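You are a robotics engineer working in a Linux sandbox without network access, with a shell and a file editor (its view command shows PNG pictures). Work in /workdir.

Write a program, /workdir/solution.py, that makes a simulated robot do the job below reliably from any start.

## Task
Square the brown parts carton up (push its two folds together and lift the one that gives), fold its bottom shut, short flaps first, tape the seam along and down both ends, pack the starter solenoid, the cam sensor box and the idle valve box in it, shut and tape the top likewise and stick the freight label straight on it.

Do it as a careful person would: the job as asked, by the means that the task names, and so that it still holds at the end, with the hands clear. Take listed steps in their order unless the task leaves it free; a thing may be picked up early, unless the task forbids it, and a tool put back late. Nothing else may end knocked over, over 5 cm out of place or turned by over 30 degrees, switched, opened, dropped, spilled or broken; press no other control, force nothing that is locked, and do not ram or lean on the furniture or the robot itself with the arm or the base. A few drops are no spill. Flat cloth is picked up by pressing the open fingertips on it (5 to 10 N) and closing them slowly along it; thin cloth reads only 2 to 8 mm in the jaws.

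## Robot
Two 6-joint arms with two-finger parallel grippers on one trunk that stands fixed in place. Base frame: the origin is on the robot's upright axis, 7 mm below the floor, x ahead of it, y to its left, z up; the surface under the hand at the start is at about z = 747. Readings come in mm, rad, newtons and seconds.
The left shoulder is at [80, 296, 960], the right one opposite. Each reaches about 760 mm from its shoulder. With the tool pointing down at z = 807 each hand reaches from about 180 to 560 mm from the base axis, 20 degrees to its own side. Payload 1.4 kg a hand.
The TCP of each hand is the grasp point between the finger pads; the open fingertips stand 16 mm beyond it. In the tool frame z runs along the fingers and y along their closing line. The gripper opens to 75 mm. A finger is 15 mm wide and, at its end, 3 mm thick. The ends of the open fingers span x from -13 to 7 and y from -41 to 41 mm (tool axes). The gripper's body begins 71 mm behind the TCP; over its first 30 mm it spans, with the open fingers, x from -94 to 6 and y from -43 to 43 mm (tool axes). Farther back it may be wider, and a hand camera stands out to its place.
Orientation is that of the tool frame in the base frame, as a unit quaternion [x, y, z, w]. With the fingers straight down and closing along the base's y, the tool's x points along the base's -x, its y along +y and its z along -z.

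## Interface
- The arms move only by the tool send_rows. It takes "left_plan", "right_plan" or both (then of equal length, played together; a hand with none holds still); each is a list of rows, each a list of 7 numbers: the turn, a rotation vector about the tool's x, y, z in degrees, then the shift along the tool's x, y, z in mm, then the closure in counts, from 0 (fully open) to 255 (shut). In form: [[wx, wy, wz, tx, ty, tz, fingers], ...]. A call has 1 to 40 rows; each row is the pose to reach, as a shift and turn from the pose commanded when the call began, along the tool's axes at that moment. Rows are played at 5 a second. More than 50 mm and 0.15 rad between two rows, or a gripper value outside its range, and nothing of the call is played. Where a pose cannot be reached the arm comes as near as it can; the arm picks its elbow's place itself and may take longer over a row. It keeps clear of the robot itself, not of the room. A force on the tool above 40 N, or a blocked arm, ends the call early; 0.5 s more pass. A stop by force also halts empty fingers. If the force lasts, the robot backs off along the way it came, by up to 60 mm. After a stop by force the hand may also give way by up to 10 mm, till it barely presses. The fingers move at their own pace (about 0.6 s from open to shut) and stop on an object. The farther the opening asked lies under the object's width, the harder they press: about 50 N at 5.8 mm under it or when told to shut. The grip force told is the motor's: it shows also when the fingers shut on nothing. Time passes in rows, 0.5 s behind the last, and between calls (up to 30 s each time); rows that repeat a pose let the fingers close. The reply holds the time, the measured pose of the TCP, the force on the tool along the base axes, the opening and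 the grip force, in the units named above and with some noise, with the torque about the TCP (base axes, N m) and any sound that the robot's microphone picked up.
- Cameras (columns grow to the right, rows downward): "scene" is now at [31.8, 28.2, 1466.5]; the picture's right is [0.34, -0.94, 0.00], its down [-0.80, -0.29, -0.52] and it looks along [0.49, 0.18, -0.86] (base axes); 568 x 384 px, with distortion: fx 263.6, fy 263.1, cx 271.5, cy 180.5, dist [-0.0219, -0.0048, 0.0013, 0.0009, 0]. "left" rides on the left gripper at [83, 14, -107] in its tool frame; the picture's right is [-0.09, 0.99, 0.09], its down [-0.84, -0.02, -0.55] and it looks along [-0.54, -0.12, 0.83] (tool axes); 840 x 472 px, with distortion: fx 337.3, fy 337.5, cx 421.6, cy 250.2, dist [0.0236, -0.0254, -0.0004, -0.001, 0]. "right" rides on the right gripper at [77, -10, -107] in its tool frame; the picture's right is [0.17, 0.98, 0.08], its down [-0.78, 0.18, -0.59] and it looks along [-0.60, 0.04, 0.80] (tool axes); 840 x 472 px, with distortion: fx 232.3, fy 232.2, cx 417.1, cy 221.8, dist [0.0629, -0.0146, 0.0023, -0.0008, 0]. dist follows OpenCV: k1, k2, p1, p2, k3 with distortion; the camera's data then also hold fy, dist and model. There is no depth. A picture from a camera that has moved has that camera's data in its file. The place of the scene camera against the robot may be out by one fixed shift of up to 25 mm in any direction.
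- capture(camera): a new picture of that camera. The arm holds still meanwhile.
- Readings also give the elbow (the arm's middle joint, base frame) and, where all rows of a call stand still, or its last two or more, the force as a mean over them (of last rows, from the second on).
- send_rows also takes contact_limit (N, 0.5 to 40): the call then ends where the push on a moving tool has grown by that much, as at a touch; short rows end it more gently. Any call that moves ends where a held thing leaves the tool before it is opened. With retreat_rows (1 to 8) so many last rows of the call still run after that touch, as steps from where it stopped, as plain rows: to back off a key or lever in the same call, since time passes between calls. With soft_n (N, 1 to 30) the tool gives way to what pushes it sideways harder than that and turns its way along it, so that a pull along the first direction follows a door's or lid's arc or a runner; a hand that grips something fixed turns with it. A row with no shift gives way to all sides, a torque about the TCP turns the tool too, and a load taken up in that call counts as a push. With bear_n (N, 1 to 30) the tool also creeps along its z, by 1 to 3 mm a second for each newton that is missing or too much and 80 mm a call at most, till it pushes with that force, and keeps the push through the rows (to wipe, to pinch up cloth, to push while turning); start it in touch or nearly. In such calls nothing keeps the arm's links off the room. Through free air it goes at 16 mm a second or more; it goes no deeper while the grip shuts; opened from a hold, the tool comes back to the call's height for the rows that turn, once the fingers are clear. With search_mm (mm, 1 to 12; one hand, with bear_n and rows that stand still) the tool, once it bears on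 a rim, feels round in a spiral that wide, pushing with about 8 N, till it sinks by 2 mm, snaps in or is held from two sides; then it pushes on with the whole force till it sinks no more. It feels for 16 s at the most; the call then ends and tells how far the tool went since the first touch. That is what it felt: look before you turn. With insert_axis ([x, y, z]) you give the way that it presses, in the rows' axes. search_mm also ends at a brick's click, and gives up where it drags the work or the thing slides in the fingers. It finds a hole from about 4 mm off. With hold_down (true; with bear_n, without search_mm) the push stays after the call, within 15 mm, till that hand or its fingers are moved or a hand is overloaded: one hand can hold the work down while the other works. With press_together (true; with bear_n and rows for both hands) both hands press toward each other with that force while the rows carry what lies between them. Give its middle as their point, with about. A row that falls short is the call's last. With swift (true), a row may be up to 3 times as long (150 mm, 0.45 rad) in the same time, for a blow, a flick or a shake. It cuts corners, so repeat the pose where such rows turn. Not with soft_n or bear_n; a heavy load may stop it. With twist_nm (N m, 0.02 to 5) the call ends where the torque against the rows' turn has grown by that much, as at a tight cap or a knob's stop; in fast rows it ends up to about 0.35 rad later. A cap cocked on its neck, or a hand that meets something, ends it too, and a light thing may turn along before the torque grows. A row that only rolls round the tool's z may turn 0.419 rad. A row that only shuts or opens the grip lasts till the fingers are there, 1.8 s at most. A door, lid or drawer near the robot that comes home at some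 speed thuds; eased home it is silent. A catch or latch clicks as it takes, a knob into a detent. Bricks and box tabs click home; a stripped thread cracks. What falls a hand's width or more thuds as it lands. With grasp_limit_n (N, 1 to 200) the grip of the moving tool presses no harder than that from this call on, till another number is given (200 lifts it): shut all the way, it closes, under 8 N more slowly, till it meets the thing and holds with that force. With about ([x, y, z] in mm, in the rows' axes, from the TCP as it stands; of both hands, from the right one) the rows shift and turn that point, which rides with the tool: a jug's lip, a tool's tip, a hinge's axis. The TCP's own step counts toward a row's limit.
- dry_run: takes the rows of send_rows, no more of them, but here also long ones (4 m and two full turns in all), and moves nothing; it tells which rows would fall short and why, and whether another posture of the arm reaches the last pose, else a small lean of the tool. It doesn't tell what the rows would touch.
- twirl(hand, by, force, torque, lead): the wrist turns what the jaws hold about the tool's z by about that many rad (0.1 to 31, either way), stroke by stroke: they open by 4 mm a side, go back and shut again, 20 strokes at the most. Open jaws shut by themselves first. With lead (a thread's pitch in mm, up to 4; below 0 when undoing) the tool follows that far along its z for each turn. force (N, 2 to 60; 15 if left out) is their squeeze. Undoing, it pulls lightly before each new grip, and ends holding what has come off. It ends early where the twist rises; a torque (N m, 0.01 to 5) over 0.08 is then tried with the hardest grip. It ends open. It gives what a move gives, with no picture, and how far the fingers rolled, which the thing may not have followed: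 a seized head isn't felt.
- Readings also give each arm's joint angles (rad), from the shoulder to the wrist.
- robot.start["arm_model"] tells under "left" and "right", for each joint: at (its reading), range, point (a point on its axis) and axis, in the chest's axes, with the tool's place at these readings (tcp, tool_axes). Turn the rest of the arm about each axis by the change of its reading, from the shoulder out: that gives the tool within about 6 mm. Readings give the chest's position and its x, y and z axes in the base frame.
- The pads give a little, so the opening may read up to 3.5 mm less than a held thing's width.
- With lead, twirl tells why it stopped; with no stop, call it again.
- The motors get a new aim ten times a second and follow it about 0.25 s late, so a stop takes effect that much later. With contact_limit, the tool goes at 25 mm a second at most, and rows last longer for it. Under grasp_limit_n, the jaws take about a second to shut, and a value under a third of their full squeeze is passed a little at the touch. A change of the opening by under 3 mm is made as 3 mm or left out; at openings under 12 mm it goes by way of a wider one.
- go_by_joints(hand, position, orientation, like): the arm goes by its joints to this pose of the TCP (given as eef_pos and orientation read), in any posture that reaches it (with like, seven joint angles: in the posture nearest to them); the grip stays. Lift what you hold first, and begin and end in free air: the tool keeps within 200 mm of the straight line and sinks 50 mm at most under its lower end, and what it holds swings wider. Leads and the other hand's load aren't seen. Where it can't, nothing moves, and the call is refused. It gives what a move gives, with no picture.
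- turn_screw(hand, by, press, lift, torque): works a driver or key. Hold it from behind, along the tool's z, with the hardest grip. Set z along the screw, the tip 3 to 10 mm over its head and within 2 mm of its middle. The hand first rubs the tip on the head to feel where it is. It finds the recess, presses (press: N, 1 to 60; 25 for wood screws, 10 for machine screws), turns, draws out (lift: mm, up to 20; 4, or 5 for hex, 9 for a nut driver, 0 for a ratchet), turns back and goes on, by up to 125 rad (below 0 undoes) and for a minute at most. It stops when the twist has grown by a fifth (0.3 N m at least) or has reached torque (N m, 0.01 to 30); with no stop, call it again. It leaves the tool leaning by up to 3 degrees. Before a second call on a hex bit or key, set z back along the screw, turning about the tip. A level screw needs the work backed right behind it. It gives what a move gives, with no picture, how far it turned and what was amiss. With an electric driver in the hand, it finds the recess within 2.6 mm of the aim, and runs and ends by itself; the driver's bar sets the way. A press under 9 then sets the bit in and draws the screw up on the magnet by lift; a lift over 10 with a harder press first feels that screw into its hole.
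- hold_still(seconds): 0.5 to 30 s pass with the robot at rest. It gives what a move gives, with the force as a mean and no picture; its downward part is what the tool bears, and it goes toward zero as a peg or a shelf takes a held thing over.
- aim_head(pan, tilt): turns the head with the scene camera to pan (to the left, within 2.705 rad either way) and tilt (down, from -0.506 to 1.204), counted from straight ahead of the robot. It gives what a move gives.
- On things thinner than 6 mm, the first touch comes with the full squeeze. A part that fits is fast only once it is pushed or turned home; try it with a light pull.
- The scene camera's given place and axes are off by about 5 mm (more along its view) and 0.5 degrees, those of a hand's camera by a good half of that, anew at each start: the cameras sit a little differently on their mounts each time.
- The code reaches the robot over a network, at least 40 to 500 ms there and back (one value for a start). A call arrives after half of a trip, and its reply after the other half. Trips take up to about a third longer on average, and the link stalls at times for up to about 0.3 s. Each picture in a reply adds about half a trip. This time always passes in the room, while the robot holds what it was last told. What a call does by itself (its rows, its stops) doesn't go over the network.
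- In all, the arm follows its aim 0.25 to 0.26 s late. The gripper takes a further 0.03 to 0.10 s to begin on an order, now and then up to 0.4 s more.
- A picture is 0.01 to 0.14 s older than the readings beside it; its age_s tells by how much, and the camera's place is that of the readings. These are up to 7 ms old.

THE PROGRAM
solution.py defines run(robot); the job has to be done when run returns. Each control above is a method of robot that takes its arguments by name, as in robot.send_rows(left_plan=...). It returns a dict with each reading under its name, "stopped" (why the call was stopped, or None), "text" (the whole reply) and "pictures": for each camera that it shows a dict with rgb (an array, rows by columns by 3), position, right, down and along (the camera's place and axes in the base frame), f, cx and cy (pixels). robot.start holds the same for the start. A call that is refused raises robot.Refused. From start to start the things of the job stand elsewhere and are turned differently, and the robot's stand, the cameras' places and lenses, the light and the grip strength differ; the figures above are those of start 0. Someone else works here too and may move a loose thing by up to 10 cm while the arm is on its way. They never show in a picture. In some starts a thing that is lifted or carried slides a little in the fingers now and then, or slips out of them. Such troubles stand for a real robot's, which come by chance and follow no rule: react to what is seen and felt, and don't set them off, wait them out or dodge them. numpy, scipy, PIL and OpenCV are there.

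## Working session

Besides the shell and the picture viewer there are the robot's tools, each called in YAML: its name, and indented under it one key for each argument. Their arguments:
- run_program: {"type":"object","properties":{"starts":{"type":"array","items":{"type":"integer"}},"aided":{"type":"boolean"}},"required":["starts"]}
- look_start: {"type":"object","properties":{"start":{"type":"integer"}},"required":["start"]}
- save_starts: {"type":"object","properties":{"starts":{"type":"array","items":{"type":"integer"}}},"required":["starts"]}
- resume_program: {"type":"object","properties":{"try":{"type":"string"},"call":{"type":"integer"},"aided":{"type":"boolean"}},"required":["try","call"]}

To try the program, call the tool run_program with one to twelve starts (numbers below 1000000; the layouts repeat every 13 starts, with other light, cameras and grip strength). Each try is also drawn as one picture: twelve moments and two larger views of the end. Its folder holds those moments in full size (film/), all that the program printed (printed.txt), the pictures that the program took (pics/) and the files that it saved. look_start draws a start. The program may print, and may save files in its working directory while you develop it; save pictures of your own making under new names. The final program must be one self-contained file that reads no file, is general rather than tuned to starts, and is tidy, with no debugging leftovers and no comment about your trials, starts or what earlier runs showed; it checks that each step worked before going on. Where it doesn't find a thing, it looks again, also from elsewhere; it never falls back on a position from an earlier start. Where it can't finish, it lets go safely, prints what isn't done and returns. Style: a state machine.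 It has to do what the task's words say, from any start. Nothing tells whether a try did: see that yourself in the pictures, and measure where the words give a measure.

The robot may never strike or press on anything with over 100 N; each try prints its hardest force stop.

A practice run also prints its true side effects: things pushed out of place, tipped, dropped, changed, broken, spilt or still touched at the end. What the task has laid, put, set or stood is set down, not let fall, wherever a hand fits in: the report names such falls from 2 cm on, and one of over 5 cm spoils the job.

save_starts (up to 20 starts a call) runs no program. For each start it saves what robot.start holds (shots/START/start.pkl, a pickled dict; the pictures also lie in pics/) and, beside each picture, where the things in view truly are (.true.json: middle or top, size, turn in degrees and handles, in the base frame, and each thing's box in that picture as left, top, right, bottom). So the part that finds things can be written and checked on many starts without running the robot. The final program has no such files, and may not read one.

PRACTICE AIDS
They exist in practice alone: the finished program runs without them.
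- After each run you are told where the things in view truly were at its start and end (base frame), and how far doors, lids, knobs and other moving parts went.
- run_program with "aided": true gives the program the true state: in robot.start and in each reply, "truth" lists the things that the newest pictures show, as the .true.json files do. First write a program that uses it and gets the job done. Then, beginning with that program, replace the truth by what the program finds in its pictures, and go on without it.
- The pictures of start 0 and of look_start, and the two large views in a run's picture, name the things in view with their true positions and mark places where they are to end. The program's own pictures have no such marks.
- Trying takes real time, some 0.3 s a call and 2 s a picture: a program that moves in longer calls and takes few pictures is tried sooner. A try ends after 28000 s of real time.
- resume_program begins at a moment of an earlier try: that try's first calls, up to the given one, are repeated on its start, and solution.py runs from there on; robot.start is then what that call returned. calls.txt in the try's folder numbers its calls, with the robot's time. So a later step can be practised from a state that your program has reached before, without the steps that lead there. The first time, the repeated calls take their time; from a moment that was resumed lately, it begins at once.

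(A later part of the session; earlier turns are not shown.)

run_program:
  starts: [0,1,2,3,4,5,6,7,9,10,11,12]
  aided: true

```text
start 0: the program ran to its end; ended at 125 s after 61 calls; force stops 0; side effects: none; picture: runs/078_start0/film.png
truly, at the start (base frame, mm): starter solenoid middle [343.0, 258.0, 771.0], turned -37.0 degrees; brown parts carton inside top [429.0, 1.0, 830.0], turned -106.0 degrees; cam sensor box middle [445.0, 380.0, 765.0], turned 40.0 degrees; idle valve box middle [448.0, 285.0, 770.0], turned -88.0 degrees; freight label middle [559.0, 237.0, 822.0], turned -125.0 degrees; brown parts carton back bottom flap middle [340.0, -140.0, 758.0], turned to 0.0 degrees (shut 90.0, open 0.0); brown parts carton front bottom flap middle [384.0, 13.0, 748.0], turned to 0.0 degrees (shut 90.0, open 0.0); brown parts carton left bottom flap middle [397.0, 46.0, 755.0], turned to 0.0 degrees (shut 90.0, open 0.0); brown parts carton back wall middle [427.0, -165.0, 758.0], turned to 178.0 degrees (shut 90.0, open 0.0); brown parts carton left wall middle [481.0, 22.0, 755.0], turned to 2.0 degrees (shut 90.0, open 0.0); brown parts carton back top flap middle [515.0, -191.0, 758.0], turned to 0.0 degrees (shut 90.0, open 0.0); label feeder middle [580.0, 222.0, 784.0], turned -125.0 degrees; brown parts carton front top flap middle [559.0, -37.0, 748.0], turned to 0.0 degrees (shut 90.0, open 0.0); brown parts carton left top flap middle [565.0, -2.0, 755.0], turned to 0.0 degrees (shut 90.0, open 0.0)
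truly, at the end (base frame, mm): starter solenoid middle [343.0, 258.0, 771.0], turned -37.0 degrees; cam sensor box middle [445.0, 380.0, 765.0], turned 40.0 degrees; idle valve box middle [448.0, 285.0, 770.0], turned -88.0 degrees; freight label middle [559.0, 237.0, 822.0], turned -125.0 degrees
truly, parts that move: brown parts carton back bottom flap turns from 90 (shut) to 0 (open) degrees: 0 at the start, 0 to 0 on the way, 0 at the end; brown parts carton front bottom flap turns from 90 (shut) to 0 (open) degrees: 0 at the start, 0 to 0 on the way, 0 at the end; brown parts carton left bottom flap turns from 90 (shut) to 0 (open) degrees: 0 at the start, 0 to 0 on the way, 0 at the end; brown parts carton back wall turns from 90 (shut) to 0 (open) degrees: 178 at the start, 178 to 178 on the way, 178 at the end; brown parts carton left wall turns from 90 (shut) to 0 (open) degrees: 2 at the start, 2 to 2 on the way, 2 at the end; brown parts carton back top flap turns from 90 (shut) to 0 (open) degrees: 0 at the start, 0 to 0 on the way, 0 at the end; brown parts carton front top flap turns from 90 (shut) to 0 (open) degrees: 0 at the start, 0 to 0 on the way, 0 at the end; brown parts carton left top flap turns from 90 (shut) to 0 (open) degrees: 0 at the start, 0 to 0 on the way, 0 at the end

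start 1: the program ran to its end; ended at 117 s after 61 calls; force stops 0; side effects: none; picture: runs/078_start1/film.png
truly, at the start (base frame, mm): starter solenoid middle [403.0, 139.0, 761.0], turned -6.0 degrees; brown parts carton inside top [469.0, -158.0, 821.0], turned -121.0 degrees; cam sensor box middle [401.0, 310.0, 757.0], turned 66.0 degrees; idle valve box middle [541.0, 74.0, 762.0], turned 10.0 degrees; freight label middle [493.0, 260.0, 812.0], turned -98.0 degrees; brown parts carton front bottom flap middle [429.0, -134.0, 739.0], turned to 0.0 degrees (shut 90.0, open 0.0); brown parts carton left bottom flap middle [450.0, -106.0, 746.0], turned to 0.0 degrees (shut 90.0, open 0.0); brown parts carton back bottom flap middle [347.0, -272.0, 748.0], turned to 0.0 degrees (shut 90.0, open 0.0); label feeder middle [518.0, 257.0, 775.0], turned -98.0 degrees; brown parts carton right bottom flap middle [333.0, -304.0, 742.0], turned to -0.0 degrees (shut 90.0, open 0.0); brown parts carton left wall middle [525.0, -151.0, 746.0], turned to 2.0 degrees (shut 90.0, open 0.0); brown parts carton back wall middle [426.0, -318.0, 748.0], turned to 178.0 degrees (shut 90.0, open 0.0); brown parts carton left top flap middle [601.0, -195.0, 746.0], turned to 0.0 degrees (shut 90.0, open 0.0); brown parts carton front top flap middle [586.0, -228.0, 739.0], turned to 0.0 degrees (shut 90.0, open 0.0); brown parts carton back top flap middle [504.0, -365.0, 748.0], turned to 0.0 degrees (shut 90.0, open 0.0)
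truly, at the end (base frame, mm): starter solenoid middle [403.0, 139.0, 761.0], turned -6.0 degrees; brown parts carton inside top [469.0, -158.0, 821.0], turned -121.0 degrees; cam sensor box middle [401.0, 310.0, 757.0], turned 66.0 degrees; idle valve box middle [541.0, 74.0, 762.0], turned 10.0 degrees; freight label middle [493.0, 260.0, 812.0], turned -98.0 degrees; red tape gun middle [402.0, -538.0, 766.0], turned 16.0 degrees; brown parts carton right bottom flap middle [333.0, -304.0, 742.0], turned to -0.0 degrees (shut 90.0, open 0.0)
truly, parts that move: brown parts carton front bottom flap turns from 90 (shut) to 0 (open) degrees: 0 at the start, 0 to 0 on the way, 0 at the end; brown parts carton left bottom flap turns from 90 (shut) to 0 (open) degrees: 0 at the start, 0 to 0 on the way, 0 at the end; brown parts carton back bottom flap turns from 90 (shut) to 0 (open) degrees: 0 at the start, 0 to 0 on the way, 0 at the end; brown parts carton right bottom flap turns from 90 (shut) to 0 (open) degrees: -0 at the start, -0 to -0 on the way, -0 at the end; brown parts carton left wall turns from 90 (shut) to 0 (open) degrees: 2 at the start, 2 to 2 on the way, 2 at the end; brown parts carton back wall turns from 90 (shut) to 0 (open) degrees: 178 at the start, 178 to 178 on the way, 178 at the end; brown parts carton left top flap turns from 90 (shut) to 0 (open) degrees: 0 at the start, 0 to 0 on the way, 0 at the end; brown parts carton front top flap turns from 90 (shut) to 0 (open) degrees: 0 at the start, 0 to 0 on the way, 0 at the end

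start 2: the program ran to its end; ended at 115 s after 61 calls; force stops 0; side effects: none; picture: runs/078_start2/film.png
truly, at the start (base frame, mm): brown parts carton middle [365.0, -111.0, 748.0], turned -109.0 degrees; starter solenoid middle [512.0, 120.0, 770.0], turned -110.0 degrees; brown parts carton inside top [323.0, -96.0, 830.0], turned -109.0 degrees; cam sensor box middle [597.0, 25.0, 766.0], turned 97.0 degrees; idle valve box middle [606.0, 248.0, 771.0], turned -39.0 degrees; freight label middle [737.0, -60.0, 822.0], turned -138.0 degrees; brown parts carton back bottom flap middle [227.0, -233.0, 758.0], turned to 0.0 degrees (shut 90.0, open 0.0); brown parts carton back wall middle [313.0, -262.0, 758.0], turned to 178.0 degrees (shut 90.0, open 0.0); brown parts carton front bottom flap middle [278.0, -81.0, 748.0], turned to 0.0 degrees (shut 90.0, open 0.0); brown parts carton left bottom flap middle [293.0, -49.0, 755.0], turned to 0.0 degrees (shut 90.0, open 0.0); brown parts carton left wall middle [376.0, -78.0, 755.0], turned to 2.0 degrees (shut 90.0, open 0.0); brown parts carton right bottom flap middle [219.0, -267.0, 751.0], turned to -0.0 degrees (shut 90.0, open 0.0); brown parts carton back top flap middle [400.0, -292.0, 758.0], turned to 0.0 degrees (shut 90.0, open 0.0); brown parts carton front top flap middle [451.0, -140.0, 748.0], turned to 0.0 degrees (shut 90.0, open 0.0); brown parts carton left top flap middle [459.0, -106.0, 755.0], turned to 0.0 degrees (shut 90.0, open 0.0); red tape gun middle [241.0, -475.0, 776.0], turned 2.0 degrees
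truly, at the end (base frame, mm): starter solenoid middle [512.0, 120.0, 770.0], turned -110.0 degrees; brown parts carton inside top [323.0, -96.0, 830.0], turned -109.0 degrees; cam sensor box middle [597.0, 25.0, 766.0], turned 97.0 degrees; idle valve box middle [606.0, 248.0, 771.0], turned -39.0 degrees; freight label middle [737.0, -60.0, 822.0], turned -138.0 degrees; red tape gun middle [241.0, -475.0, 776.0], turned 2.0 degrees; brown parts carton right wall middle [302.0, -296.0, 751.0], turned to 2.0 degrees (shut 90.0, open 0.0); brown parts carton right bottom flap middle [219.0, -267.0, 751.0], turned to -0.0 degrees (shut 90.0, open 0.0); brown parts carton right top flap middle [385.0, -324.0, 751.0], turned to -0.0 degrees (shut 90.0, open 0.0); brown parts carton back wall middle [313.0, -262.0, 758.0], turned to 178.0 degrees (shut 90.0, open 0.0); brown parts carton back bottom flap middle [227.0, -233.0, 758.0], turned to 0.0 degrees (shut 90.0, open 0.0); brown parts carton back top flap middle [400.0, -292.0, 758.0], turned to 0.0 degrees (shut 90.0, open 0.0)
truly, parts that move: brown parts carton back bottom flap turns from 90 (shut) to 0 (open) degrees: 0 at the start, 0 to 0 on the way, 0 at the end; brown parts carton back wall turns from 90 (shut) to 0 (open) degrees: 178 at the start, 178 to 178 on the way, 178 at the end; brown parts carton front bottom flap turns from 90 (shut) to 0 (open) degrees: 0 at the start, 0 to 0 on the way, 0 at the end; brown parts carton left bottom flap turns from 90 (shut) to 0 (open) degrees: 0 at the start, 0 to 0 on the way, 0 at the end; brown parts carton left wall turns from 90 (shut) to 0 (open) degrees: 2 at the start, 2 to 2 on the way, 2 at the end; brown parts carton right bottom flap turns from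 90 (shut) to 0 (open) degrees: -0 at the start, -0 to -0 on the way, -0 at the end; brown parts carton back top flap turns from 90 (shut) to 0 (open) degrees: 0 at the start, 0 to 0 on the way, 0 at the end; brown parts carton front top flap turns from 90 (shut) to 0 (open) degrees: 0 at the start, 0 to 0 on the way, 0 at the end

start 3: the program ran to its end; ended at 113 s after 61 calls; force stops 0; side effects: none; picture: runs/078_start3/film.png
truly, at the start (base frame, mm): brown parts carton middle [473.0, -12.0, 749.0], turned -85.0 degrees; starter solenoid middle [269.0, 169.0, 771.0], turned -92.0 degrees; brown parts carton inside top [429.0, -16.0, 830.0], turned -85.0 degrees; cam sensor box middle [403.0, 209.0, 767.0], turned -46.0 degrees; idle valve box middle [433.0, 325.0, 772.0], turned -55.0 degrees; freight label middle [591.0, 174.0, 822.0], turned -100.0 degrees; brown parts carton front bottom flap middle [382.0, -20.0, 749.0], turned to 0.0 degrees (shut 90.0, open 0.0); brown parts carton left bottom flap middle [383.0, 15.0, 755.0], turned to 0.0 degrees (shut 90.0, open 0.0); brown parts carton back bottom flap middle [397.0, -179.0, 758.0], turned to 0.0 degrees (shut 90.0, open 0.0); brown parts carton left wall middle [470.0, 23.0, 755.0], turned to 2.0 degrees (shut 90.0, open 0.0); brown parts carton back wall middle [488.0, -171.0, 758.0], turned to 178.0 degrees (shut 90.0, open 0.0); label feeder middle [617.0, 170.0, 784.0], turned -100.0 degrees; brown parts carton left top flap middle [557.0, 31.0, 755.0], turned to 0.0 degrees (shut 90.0, open 0.0); brown parts carton front top flap middle [564.0, -3.0, 749.0], turned to 0.0 degrees (shut 90.0, open 0.0); brown parts carton back top flap middle [579.0, -163.0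, 758.0], turned to 0.0 degrees (shut 90.0, open 0.0)
truly, at the end (base frame, mm): cam sensor box middle [403.0, 209.0, 767.0], turned -46.0 degrees; idle valve box middle [433.0, 325.0, 772.0], turned -55.0 degrees; freight label middle [591.0, 174.0, 822.0], turned -100.0 degrees; red tape gun middle [463.0, -455.0, 776.0], turned 56.0 degrees
truly, parts that move: brown parts carton front bottom flap turns from 90 (shut) to 0 (open) degrees: 0 at the start, 0 to 0 on the way, 0 at the end; brown parts carton left bottom flap turns from 90 (shut) to 0 (open) degrees: 0 at the start, 0 to 0 on the way, 0 at the end; brown parts carton back bottom flap turns from 90 (shut) to 0 (open) degrees: 0 at the start, 0 to 0 on the way, 0 at the end; brown parts carton left wall turns from 90 (shut) to 0 (open) degrees: 2 at the start, 2 to 2 on the way, 2 at the end; brown parts carton back wall turns from 90 (shut) to 0 (open) degrees: 178 at the start, 178 to 178 on the way, 178 at the end; brown parts carton left top flap turns from 90 (shut) to 0 (open) degrees: 0 at the start, 0 to 0 on the way, 0 at the end; brown parts carton front top flap turns from 90 (shut) to 0 (open) degrees: 0 at the start, 0 to 0 on the way, 0 at the end; brown parts carton back top flap turns from 90 (shut) to 0 (open) degrees: 0 at the start, 0 to 0 on the way, 0 at the end

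start 4: the program ran to its end; ended at 115 s after 61 calls; force stops 0; side effects: none; picture: runs/078_start4/film.png
truly, at the start (base frame, mm): brown parts carton middle [457.0, -135.0, 747.0], turned -73.0 degrees; starter solenoid middle [523.0, 266.0, 768.0], turned 67.0 degrees; brown parts carton inside top [414.0, -147.0, 828.0], turned -73.0 degrees; cam sensor box middle [398.0, 67.0, 767.0], turned -36.0 degrees; idle valve box middle [515.0, 100.0, 772.0], turned -178.0 degrees; freight label middle [692.0, 113.0, 820.0], turned -83.0 degrees; brown parts carton left bottom flap middle [363.0, -126.0, 753.0], turned to 0.0 degrees (shut 90.0, open 0.0); brown parts carton front bottom flap middle [369.0, -161.0, 747.0], turned to 0.0 degrees (shut 90.0, open 0.0); brown parts carton left wall middle [447.0, -101.0, 753.0], turned to 2.0 degrees (shut 90.0, open 0.0); brown parts carton back bottom flap middle [415.0, -314.0, 756.0], turned to 0.0 degrees (shut 90.0, open 0.0); brown parts carton back wall middle [502.0, -288.0, 756.0], turned to 178.0 degrees (shut 90.0, open 0.0); brown parts carton left top flap middle [530.0, -76.0, 753.0], turned to 0.0 degrees (shut 90.0, open 0.0); brown parts carton front top flap middle [544.0, -109.0, 747.0], turned to 0.0 degrees (shut 90.0, open 0.0); brown parts carton back top flap middle [590.0, -262.0, 756.0], turned to 0.0 degrees (shut 90.0, open 0.0)
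truly, at the end (base frame, mm): brown parts carton middle [457.0, -135.0, 747.0], turned -73.0 degrees; starter solenoid middle [439.0, 316.0, 768.0], turned 70.0 degrees; brown parts carton inside top [414.0, -147.0, 828.0], turned -73.0 degrees; cam sensor box middle [398.0, 67.0, 767.0], turned -36.0 degrees; idle valve box middle [515.0, 100.0, 772.0], turned -178.0 degrees; freight label middle [692.0, 113.0, 820.0], turned -83.0 degrees; brown parts carton right bottom flap middle [428.0, -346.0, 750.0], turned to -0.0 degrees (shut 90.0, open 0.0); brown parts carton back bottom flap middle [415.0, -314.0, 756.0], turned to 0.0 degrees (shut 90.0, open 0.0); red tape gun middle [532.0, -547.0, 774.0], turned -34.0 degrees
truly, parts that move: brown parts carton left bottom flap turns from 90 (shut) to 0 (open) degrees: 0 at the start, 0 to 0 on the way, 0 at the end; brown parts carton front bottom flap turns from 90 (shut) to 0 (open) degrees: 0 at the start, 0 to 0 on the way, 0 at the end; brown parts carton left wall turns from 90 (shut) to 0 (open) degrees: 2 at the start, 2 to 2 on the way, 2 at the end; brown parts carton back bottom flap turns from 90 (shut) to 0 (open) degrees: 0 at the start, 0 to 0 on the way, 0 at the end; brown parts carton back wall turns from 90 (shut) to 0 (open) degrees: 178 at the start, 178 to 178 on the way, 178 at the end; brown parts carton left top flap turns from 90 (shut) to 0 (open) degrees: 0 at the start, 0 to 0 on the way, 0 at the end; brown parts carton front top flap turns from 90 (shut) to 0 (open) degrees: 0 at the start, 0 to 0 on the way, 0 at the end; brown parts carton back top flap turns from 90 (shut) to 0 (open) degrees: 0 at the start, 0 to 0 on the way, 0 at the end

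start 5: the program ran to its end; ended at 115 s after 61 calls; force stops 0; side effects: none; picture: runs/078_start5/film.png
truly, at the start (base frame, mm): starter solenoid middle [384.0, 223.0, 757.0], turned 78.0 degrees; brown parts carton inside top [454.0, -119.0, 816.0], turned -95.0 degrees; cam sensor box middle [529.0, 245.0, 752.0], turned 124.0 degrees; idle valve box middle [516.0, 104.0, 756.0], turned 44.0 degrees; freight label middle [635.0, 148.0, 808.0], turned -95.0 degrees; brown parts carton left bottom flap middle [414.0, -80.0, 741.0], turned to 0.0 degrees (shut 90.0, open 0.0); brown parts carton front bottom flap middle [407.0, -115.0, 735.0], turned to 0.0 degrees (shut 90.0, open 0.0); brown parts carton back bottom flap middle [395.0, -274.0, 744.0], turned to 0.0 degrees (shut 90.0, open 0.0); brown parts carton left wall middle [501.0, -87.0, 741.0], turned to 2.0 degrees (shut 90.0, open 0.0); brown parts carton back wall middle [486.0, -281.0, 744.0], turned to 178.0 degrees (shut 90.0, open 0.0); label feeder middle [661.0, 146.0, 770.0], turned -95.0 degrees; brown parts carton left top flap middle [588.0, -94.0, 741.0], turned to 0.0 degrees (shut 90.0, open 0.0); brown parts carton front top flap middle [590.0, -129.0, 735.0], turned to 0.0 degrees (shut 90.0, open 0.0)
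truly, at the end (base frame, mm): brown parts carton middle [499.0, -122.0, 735.0], turned -95.0 degrees; starter solenoid middle [384.0, 223.0, 757.0], turned 78.0 degrees; brown parts carton inside top [454.0, -119.0, 816.0], turned -95.0 degrees; cam sensor box middle [529.0, 245.0, 752.0], turned 124.0 degrees; idle valve box middle [516.0, 104.0, 756.0], turned 44.0 degrees; freight label middle [635.0, 148.0, 808.0], turned -95.0 degrees; red tape gun middle [481.0, -535.0, 762.0], turned -39.0 degrees; brown parts carton right bottom flap middle [396.0, -310.0, 737.0], turned to -0.0 degrees (shut 90.0, open 0.0)
truly, parts that move: brown parts carton left bottom flap turns from 90 (shut) to 0 (open) degrees: 0 at the start, 0 to 0 on the way, 0 at the end; brown parts carton front bottom flap turns from 90 (shut) to 0 (open) degrees: 0 at the start, 0 to 0 on the way, 0 at the end; brown parts carton back bottom flap turns from 90 (shut) to 0 (open) degrees: 0 at the start, 0 to 0 on the way, 0 at the end; brown parts carton left wall turns from 90 (shut) to 0 (open) degrees: 2 at the start, 2 to 2 on the way, 2 at the end; brown parts carton back wall turns from 90 (shut) to 0 (open) degrees: 178 at the start, 178 to 178 on the way, 178 at the end; brown parts carton left top flap turns from 90 (shut) to 0 (open) degrees: 0 at the start, 0 to 0 on the way, 0 at the end; brown parts carton front top flap turns from 90 (shut) to 0 (open) degrees: 0 at the start, 0 to 0 on the way, 0 at the end; brown parts carton back top flap turns from 90 (shut) to 0 (open) degrees: 0 at the start, 0 to 0 on the way, 0 at the end

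start 6: the program ran to its end; ended at 125 s after 61 calls; force stops 0; side effects: none; picture: runs/078_start6/film.png
truly, at the start (base frame, mm): starter solenoid middle [554.0, 126.0, 767.0], turned 176.0 degrees; brown parts carton inside top [459.0, -88.0, 828.0], turned -112.0 degrees; cam sensor box middle [575.0, 363.0, 765.0], turned -165.0 degrees; idle valve box middle [439.0, 149.0, 770.0], turned -160.0 degrees; freight label middle [680.0, 131.0, 819.0], turned -93.0 degrees; brown parts carton back bottom flap middle [356.0, -220.0, 755.0], turned to 0.0 degrees (shut 90.0, open 0.0); brown parts carton right bottom flap middle [347.0, -254.0, 749.0], turned to -0.0 degrees (shut 90.0, open 0.0); brown parts carton front bottom flap middle [415.0, -71.0, 746.0], turned to 0.0 degrees (shut 90.0, open 0.0); brown parts carton left bottom flap middle [432.0, -40.0, 753.0], turned to 0.0 degrees (shut 90.0, open 0.0); brown parts carton back wall middle [441.0, -253.0, 755.0], turned to 178.0 degrees (shut 90.0, open 0.0); brown parts carton left wall middle [513.0, -72.0, 753.0], turned to 2.0 degrees (shut 90.0, open 0.0); brown parts carton back top flap middle [526.0, -287.0, 755.0], turned to 0.0 degrees (shut 90.0, open 0.0); brown parts carton front top flap middle [585.0, -139.0, 746.0], turned to 0.0 degrees (shut 90.0, open 0.0); brown parts carton left top flap middle [594.0, -104.0, 753.0], turned to 0.0 degrees (shut 90.0, open 0.0)
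truly, at the end (base frame, mm): brown parts carton middle [500.0, -105.0, 746.0], turned -112.0 degrees; starter solenoid middle [554.0, 126.0, 767.0], turned 176.0 degrees; brown parts carton inside top [459.0, -88.0, 828.0], turned -112.0 degrees; cam sensor box middle [575.0, 363.0, 765.0], turned -165.0 degrees; idle valve box middle [439.0, 149.0, 770.0], turned -160.0 degrees; freight label middle [680.0, 131.0, 819.0], turned -93.0 degrees; alternator middle [11.0, 902.0, 860.0], turned 97.0 degrees; brown parts carton right bottom flap middle [347.0, -254.0, 749.0], turned to -0.0 degrees (shut 90.0, open 0.0)
truly, parts that move: brown parts carton back bottom flap turns from 90 (shut) to 0 (open) degrees: 0 at the start, 0 to 0 on the way, 0 at the end; brown parts carton right bottom flap turns from 90 (shut) to 0 (open) degrees: -0 at the start, -0 to -0 on the way, -0 at the end; brown parts carton front bottom flap turns from 90 (shut) to 0 (open) degrees: 0 at the start, 0 to 0 on the way, 0 at the end; brown parts carton left bottom flap turns from 90 (shut) to 0 (open) degrees: 0 at the start, 0 to 0 on the way, 0 at the end; brown parts carton back wall turns from 90 (shut) to 0 (open) degrees: 178 at the start, 178 to 178 on the way, 178 at the end; brown parts carton left wall turns from 90 (shut) to 0 (open) degrees: 2 at the start, 2 to 2 on the way, 2 at the end; brown parts carton back top flap turns from 90 (shut) to 0 (open) degrees: 0 at the start, 0 to 0 on the way, 0 at the end; brown parts carton front top flap turns from 90 (shut) to 0 (open) degrees: 0 at the start, 0 to 0 on the way, 0 at the end

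start 7: the program ran to its end; ended at 108 s after 61 calls; force stops 0; side effects: none; picture: runs/078_start7/film.png
truly, at the start (base frame, mm): brown parts carton middle [504.0, -144.0, 750.0], turned -112.0 degrees; starter solenoid middle [422.0, 299.0, 772.0], turned 122.0 degrees; brown parts carton inside top [463.0, -127.0, 831.0], turned -112.0 degrees; cam sensor box middle [339.0, 111.0, 769.0], turned 102.0 degrees; idle valve box middle [445.0, 78.0, 774.0], turned -4.0 degrees; freight label middle [569.0, 213.0, 823.0], turned -103.0 degrees; brown parts carton front bottom flap middle [420.0, -110.0, 750.0], turned to 0.0 degrees (shut 90.0, open 0.0); brown parts carton left bottom flap middle [436.0, -79.0, 756.0], turned to 0.0 degrees (shut 90.0, open 0.0); brown parts carton back bottom flap middle [360.0, -258.0, 759.0], turned to 0.0 degrees (shut 90.0, open 0.0); brown parts carton right bottom flap middle [351.0, -292.0, 753.0], turned to -0.0 degrees (shut 90.0, open 0.0); brown parts carton left wall middle [517.0, -111.0, 756.0], turned to 2.0 degrees (shut 90.0, open 0.0); brown parts carton back wall middle [445.0, -292.0, 759.0], turned to 178.0 degrees (shut 90.0, open 0.0); brown parts carton left top flap middle [599.0, -144.0, 756.0], turned to 0.0 degrees (shut 90.0, open 0.0); brown parts carton front top flap middle [589.0, -178.0, 750.0], turned to 0.0 degrees (shut 90.0, open 0.0); brown parts carton back top flap middle [530.0, -326.0, 759.0], turned to 0.0 degrees (shut 90.0, open 0.0)
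truly, at the end (base frame, mm): brown parts carton middle [504.0, -144.0, 750.0], turned -112.0 degrees; starter solenoid middle [422.0, 299.0, 772.0], turned 122.0 degrees; cam sensor box middle [339.0, 111.0, 769.0], turned 102.0 degrees; idle valve box middle [445.0, 78.0, 774.0], turned -4.0 degrees; freight label middle [569.0, 213.0, 823.0], turned -103.0 degrees; red tape gun middle [454.0, -516.0, 777.0], turned 42.0 degrees; brown parts carton right bottom flap middle [351.0, -292.0, 753.0], turned to -0.0 degrees (shut 90.0, open 0.0)
truly, parts that move: brown parts carton front bottom flap turns from 90 (shut) to 0 (open) degrees: 0 at the start, 0 to 0 on the way, 0 at the end; brown parts carton left bottom flap turns from 90 (shut) to 0 (open) degrees: 0 at the start, 0 to 0 on the way, 0 at the end; brown parts carton back bottom flap turns from 90 (shut) to 0 (open) degrees: 0 at the start, 0 to 0 on the way, 0 at the end; brown parts carton right bottom flap turns from 90 (shut) to 0 (open) degrees: -0 at the start, -0 to -0 on the way, -0 at the end; brown parts carton left wall turns from 90 (shut) to 0 (open) degrees: 2 at the start, 2 to 2 on the way, 2 at the end; brown parts carton back wall turns from 90 (shut) to 0 (open) degrees: 178 at the start, 178 to 178 on the way, 178 at the end; brown parts carton left top flap turns from 90 (shut) to 0 (open) degrees: 0 at the start, 0 to 0 on the way, 0 at the end; brown parts carton front top flap turns from 90 (shut) to 0 (open) degrees: 0 at the start, 0 to 0 on the way, 0 at the end

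start 9: the program ran to its end; ended at 121 s after 61 calls; force stops 0; side effects: none; picture: runs/078_start9/film.png
truly, at the start (base frame, mm): brown parts carton middle [380.0, -138.0, 751.0], turned -95.0 degrees; starter solenoid middle [358.0, 230.0, 772.0], turned -124.0 degrees; brown parts carton inside top [336.0, -134.0, 832.0], turned -95.0 degrees; cam sensor box middle [284.0, 118.0, 770.0], turned 133.0 degrees; idle valve box middle [368.0, 32.0, 776.0], turned 108.0 degrees; freight label middle [517.0, 132.0, 824.0], turned -95.0 degrees; brown parts carton left bottom flap middle [296.0, -96.0, 757.0], turned to 0.0 degrees (shut 90.0, open 0.0); brown parts carton front bottom flap middle [289.0, -130.0, 751.0], turned to 0.0 degrees (shut 90.0, open 0.0); brown parts carton left wall middle [383.0, -103.0, 757.0], turned to 2.0 degrees (shut 90.0, open 0.0); brown parts carton left top flap middle [470.0, -110.0, 757.0], turned to 0.0 degrees (shut 90.0, open 0.0); brown parts carton front top flap middle [471.0, -145.0, 751.0], turned to 0.0 degrees (shut 90.0, open 0.0); brown parts carton back bottom flap middle [276.0, -290.0, 760.0], turned to 0.0 degrees (shut 90.0, open 0.0); brown parts carton back wall middle [367.0, -297.0, 760.0], turned to 178.0 degrees (shut 90.0, open 0.0); label feeder middle [543.0, 130.0, 786.0], turned -95.0 degrees; brown parts carton back top flap middle [458.0, -304.0, 760.0], turned to 0.0 degrees (shut 90.0, open 0.0)
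truly, at the end (base frame, mm): brown parts carton middle [380.0, -138.0, 751.0], turned -95.0 degrees; cam sensor box middle [284.0, 118.0, 770.0], turned 133.0 degrees; idle valve box middle [368.0, 32.0, 776.0], turned 108.0 degrees; freight label middle [517.0, 132.0, 824.0], turned -95.0 degrees; red tape gun middle [375.0, -544.0, 778.0], turned 1.0 degrees; brown parts carton right bottom flap middle [277.0, -325.0, 753.0], turned to -0.0 degrees (shut 90.0, open 0.0); brown parts carton back bottom flap middle [276.0, -290.0, 760.0], turned to 0.0 degrees (shut 90.0, open 0.0); alternator middle [-155.0, 817.0, 864.0], turned 98.0 degrees; brown parts carton right wall middle [365.0, -332.0, 753.0], turned to 2.0 degrees (shut 90.0, open 0.0); brown parts carton back wall middle [367.0, -297.0, 760.0], turned to 178.0 degrees (shut 90.0, open 0.0)
truly, parts that move: brown parts carton left bottom flap turns from 90 (shut) to 0 (open) degrees: 0 at the start, 0 to 0 on the way, 0 at the end; brown parts carton front bottom flap turns from 90 (shut) to 0 (open) degrees: 0 at the start, 0 to 0 on the way, 0 at the end; brown parts carton left wall turns from 90 (shut) to 0 (open) degrees: 2 at the start, 2 to 2 on the way, 2 at the end; brown parts carton left top flap turns from 90 (shut) to 0 (open) degrees: 0 at the start, 0 to 0 on the way, 0 at the end; brown parts carton front top flap turns from 90 (shut) to 0 (open) degrees: 0 at the start, 0 to 0 on the way, 0 at the end; brown parts carton back bottom flap turns from 90 (shut) to 0 (open) degrees: 0 at the start, 0 to 0 on the way, 0 at the end; brown parts carton back wall turns from 90 (shut) to 0 (open) degrees: 178 at the start, 178 to 178 on the way, 178 at the end; brown parts carton back top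 flap turns from 90 (shut) to 0 (open) degrees: 0 at the start, 0 to 0 on the way, 0 at the end

start 10: the program ran to its end; ended at 110 s after 61 calls; force stops 0; side effects: none; picture: runs/078_start10/film.png
truly, at the start (base frame, mm): brown parts carton middle [407.0, 10.0, 745.0], turned -108.0 degrees; starter solenoid middle [401.0, 238.0, 767.0], turned -20.0 degrees; brown parts carton inside top [364.0, 24.0, 827.0], turned -108.0 degrees; cam sensor box middle [281.0, 241.0, 763.0], turned 118.0 degrees; idle valve box middle [336.0, 362.0, 768.0], turned -166.0 degrees; freight label middle [487.0, 390.0, 819.0], turned -82.0 degrees; brown parts carton front bottom flap middle [320.0, 38.0, 745.0], turned to 0.0 degrees (shut 90.0, open 0.0); brown parts carton left bottom flap middle [334.0, 70.0, 752.0], turned to 0.0 degrees (shut 90.0, open 0.0); brown parts carton back bottom flap middle [271.0, -114.0, 755.0], turned to 0.0 degrees (shut 90.0, open 0.0); brown parts carton left wall middle [417.0, 43.0, 752.0], turned to 2.0 degrees (shut 90.0, open 0.0); brown parts carton back wall middle [358.0, -142.0, 755.0], turned to 178.0 degrees (shut 90.0, open 0.0); brown parts carton front top flap middle [494.0, -18.0, 745.0], turned to 0.0 degrees (shut 90.0, open 0.0); brown parts carton left top flap middle [501.0, 17.0, 752.0], turned to 0.0 degrees (shut 90.0, open 0.0); brown parts carton back top flap middle [444.0, -170.0, 755.0], turned to 0.0 degrees (shut 90.0, open 0.0); label feeder middle [512.0, 394.0, 781.0], turned -82.0 degrees
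truly, at the end (base frame, mm): starter solenoid middle [401.0, 238.0, 767.0], turned -20.0 degrees; cam sensor box middle [281.0, 241.0, 763.0], turned 118.0 degrees; idle valve box middle [394.0, 397.0, 768.0], turned -163.0 degrees; freight label middle [487.0, 390.0, 819.0], turned -82.0 degrees; label feeder middle [512.0, 394.0, 781.0], turned -82.0 degrees
truly, parts that move: brown parts carton front bottom flap turns from 90 (shut) to 0 (open) degrees: 0 at the start, 0 to 0 on the way, 0 at the end; brown parts carton left bottom flap turns from 90 (shut) to 0 (open) degrees: 0 at the start, 0 to 0 on the way, 0 at the end; brown parts carton back bottom flap turns from 90 (shut) to 0 (open) degrees: 0 at the start, 0 to 0 on the way, 0 at the end; brown parts carton left wall turns from 90 (shut) to 0 (open) degrees: 2 at the start, 2 to 2 on the way, 2 at the end; brown parts carton back wall turns from 90 (shut) to 0 (open) degrees: 178 at the start, 178 to 178 on the way, 178 at the end; brown parts carton front top flap turns from 90 (shut) to 0 (open) degrees: 0 at the start, 0 to 0 on the way, 0 at the end; brown parts carton left top flap turns from 90 (shut) to 0 (open) degrees: 0 at the start, 0 to 0 on the way, 0 at the end; brown parts carton back top flap turns from 90 (shut) to 0 (open) degrees: 0 at the start, 0 to 0 on the way, 0 at the end

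start 11: the program ran to its end; ended at 118 s after 61 calls; force stops 0; side effects: none; picture: runs/078_start11/film.png
truly, at the start (base frame, mm): brown parts carton middle [411.0, -131.0, 740.0], turned -90.0 degrees; starter solenoid middle [385.0, 127.0, 763.0], turned -130.0 degrees; brown parts carton inside top [367.0, -130.0, 822.0], turned -90.0 degrees; cam sensor box middle [608.0, 79.0, 757.0], turned 121.0 degrees; idle valve box middle [451.0, 251.0, 762.0], turned -146.0 degrees; freight label middle [647.0, 199.0, 814.0], turned -113.0 degrees; brown parts carton left bottom flap middle [324.0, -95.0, 747.0], turned to 0.0 degrees (shut 90.0, open 0.0); brown parts carton front bottom flap middle [320.0, -130.0, 740.0], turned to 0.0 degrees (shut 90.0, open 0.0); brown parts carton left wall middle [412.0, -96.0, 747.0], turned to 2.0 degrees (shut 90.0, open 0.0); brown parts carton back bottom flap middle [319.0, -290.0, 750.0], turned to 0.0 degrees (shut 90.0, open 0.0); brown parts carton left top flap middle [499.0, -96.0, 747.0], turned to 0.0 degrees (shut 90.0, open 0.0); brown parts carton back wall middle [410.0, -291.0, 750.0], turned to 178.0 degrees (shut 90.0, open 0.0); brown parts carton front top flap middle [503.0, -131.0, 740.0], turned to 0.0 degrees (shut 90.0, open 0.0); brown parts carton back top flap middle [501.0, -291.0, 750.0], turned to 0.0 degrees (shut 90.0, open 0.0)
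truly, at the end (base frame, mm): starter solenoid middle [385.0, 127.0, 763.0], turned -130.0 degrees; brown parts carton inside top [367.0, -130.0, 822.0], turned -90.0 degrees; cam sensor box middle [608.0, 79.0, 757.0], turned 121.0 degrees; idle valve box middle [451.0, 251.0, 762.0], turned -146.0 degrees; freight label middle [647.0, 199.0, 814.0], turned -113.0 degrees; alternator middle [-38.0, 831.0, 844.0], turned 98.0 degrees; brown parts carton right bottom flap middle [322.0, -325.0, 743.0], turned to -0.0 degrees (shut 90.0, open 0.0); brown parts carton back bottom flap middle [319.0, -290.0, 750.0], turned to 0.0 degrees (shut 90.0, open 0.0); red tape gun middle [512.0, -533.0, 767.0], turned 41.0 degrees; brown parts carton right wall middle [410.0, -326.0, 743.0], turned to 2.0 degrees (shut 90.0, open 0.0); brown parts carton back wall middle [410.0, -291.0, 750.0], turned to 178.0 degrees (shut 90.0, open 0.0)
truly, parts that move: brown parts carton left bottom flap turns from 90 (shut) to 0 (open) degrees: 0 at the start, 0 to 0 on the way, 0 at the end; brown parts carton front bottom flap turns from 90 (shut) to 0 (open) degrees: 0 at the start, 0 to 0 on the way, 0 at the end; brown parts carton left wall turns from 90 (shut) to 0 (open) degrees: 2 at the start, 2 to 2 on the way, 2 at the end; brown parts carton back bottom flap turns from 90 (shut) to 0 (open) degrees: 0 at the start, 0 to 0 on the way, 0 at the end; brown parts carton left top flap turns from 90 (shut) to 0 (open) degrees: 0 at the start, 0 to 0 on the way, 0 at the end; brown parts carton back wall turns from 90 (shut) to 0 (open) degrees: 178 at the start, 178 to 178 on the way, 178 at the end; brown parts carton front top flap turns from 90 (shut) to 0 (open) degrees: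 0 at the start, 0 to 0 on the way, 0 at the end; brown parts carton back top flap turns from 90 (shut) to 0 (open) degrees: 0 at the start, 0 to 0 on the way, 0 at the end

start 12: the program ran to its end; ended at 128 s after 61 calls; force stops 0; side effects: none; picture: runs/078_start12/film.png
truly, at the start (base frame, mm): brown parts carton middle [414.0, -91.0, 748.0], turned -92.0 degrees; starter solenoid middle [389.0, 261.0, 768.0], turned 132.0 degrees; brown parts carton inside top [370.0, -90.0, 829.0], turned -92.0 degrees; cam sensor box middle [354.0, 73.0, 765.0], turned -13.0 degrees; idle valve box middle [506.0, 108.0, 770.0], turned 21.0 degrees; freight label middle [529.0, 262.0, 821.0], turned -101.0 degrees; brown parts carton left bottom flap middle [328.0, -53.0, 754.0], turned to 0.0 degrees (shut 90.0, open 0.0); brown parts carton front bottom flap middle [323.0, -88.0, 748.0], turned to 0.0 degrees (shut 90.0, open 0.0); label feeder middle [554.0, 257.0, 783.0], turned -101.0 degrees; brown parts carton left wall middle [416.0, -56.0, 754.0], turned to 2.0 degrees (shut 90.0, open 0.0); brown parts carton back bottom flap middle [317.0, -248.0, 757.0], turned to 0.0 degrees (shut 90.0, open 0.0); brown parts carton back wall middle [408.0, -251.0, 757.0], turned to 178.0 degrees (shut 90.0, open 0.0); brown parts carton left top flap middle [503.0, -60.0, 754.0], turned to 0.0 degrees (shut 90.0, open 0.0); brown parts carton front top flap middle [506.0, -95.0, 748.0], turned to 0.0 degrees (shut 90.0, open 0.0); brown parts carton back top flap middle [500.0, -255.0, 757.0], turned to 0.0 degrees (shut 90.0, open 0.0)
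truly, at the end (base frame, mm): brown parts carton middle [414.0, -91.0, 748.0], turned -92.0 degrees; starter solenoid middle [389.0, 261.0, 768.0], turned 132.0 degrees; cam sensor box middle [354.0, 73.0, 765.0], turned -13.0 degrees; idle valve box middle [506.0, 108.0, 770.0], turned 21.0 degrees; freight label middle [529.0, 262.0, 821.0], turned -101.0 degrees; red tape gun middle [447.0, -501.0, 775.0], turned -36.0 degrees; brown parts carton right bottom flap middle [320.0, -283.0, 751.0], turned to -0.0 degrees (shut 90.0, open 0.0); brown parts carton back bottom flap middle [317.0, -248.0, 757.0], turned to 0.0 degrees (shut 90.0, open 0.0)
truly, parts that move: brown parts carton left bottom flap turns from 90 (shut) to 0 (open) degrees: 0 at the start, 0 to 0 on the way, 0 at the end; brown parts carton front bottom flap turns from 90 (shut) to 0 (open) degrees: 0 at the start, 0 to 0 on the way, 0 at the end; brown parts carton left wall turns from 90 (shut) to 0 (open) degrees: 2 at the start, 2 to 2 on the way, 2 at the end; brown parts carton back bottom flap turns from 90 (shut) to 0 (open) degrees: 0 at the start, 0 to 0 on the way, 0 at the end; brown parts carton back wall turns from 90 (shut) to 0 (open) degrees: 178 at the start, 178 to 178 on the way, 178 at the end; brown parts carton left top flap turns from 90 (shut) to 0 (open) degrees: 0 at the start, 0 to 0 on the way, 0 at the end; brown parts carton front top flap turns from 90 (shut) to 0 (open) degrees: 0 at the start, 0 to 0 on the way, 0 at the end; brown parts carton back top flap turns from 90 (shut) to 0 (open) degrees: 0 at the start, 0 to 0 on the way, 0 at the end
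```

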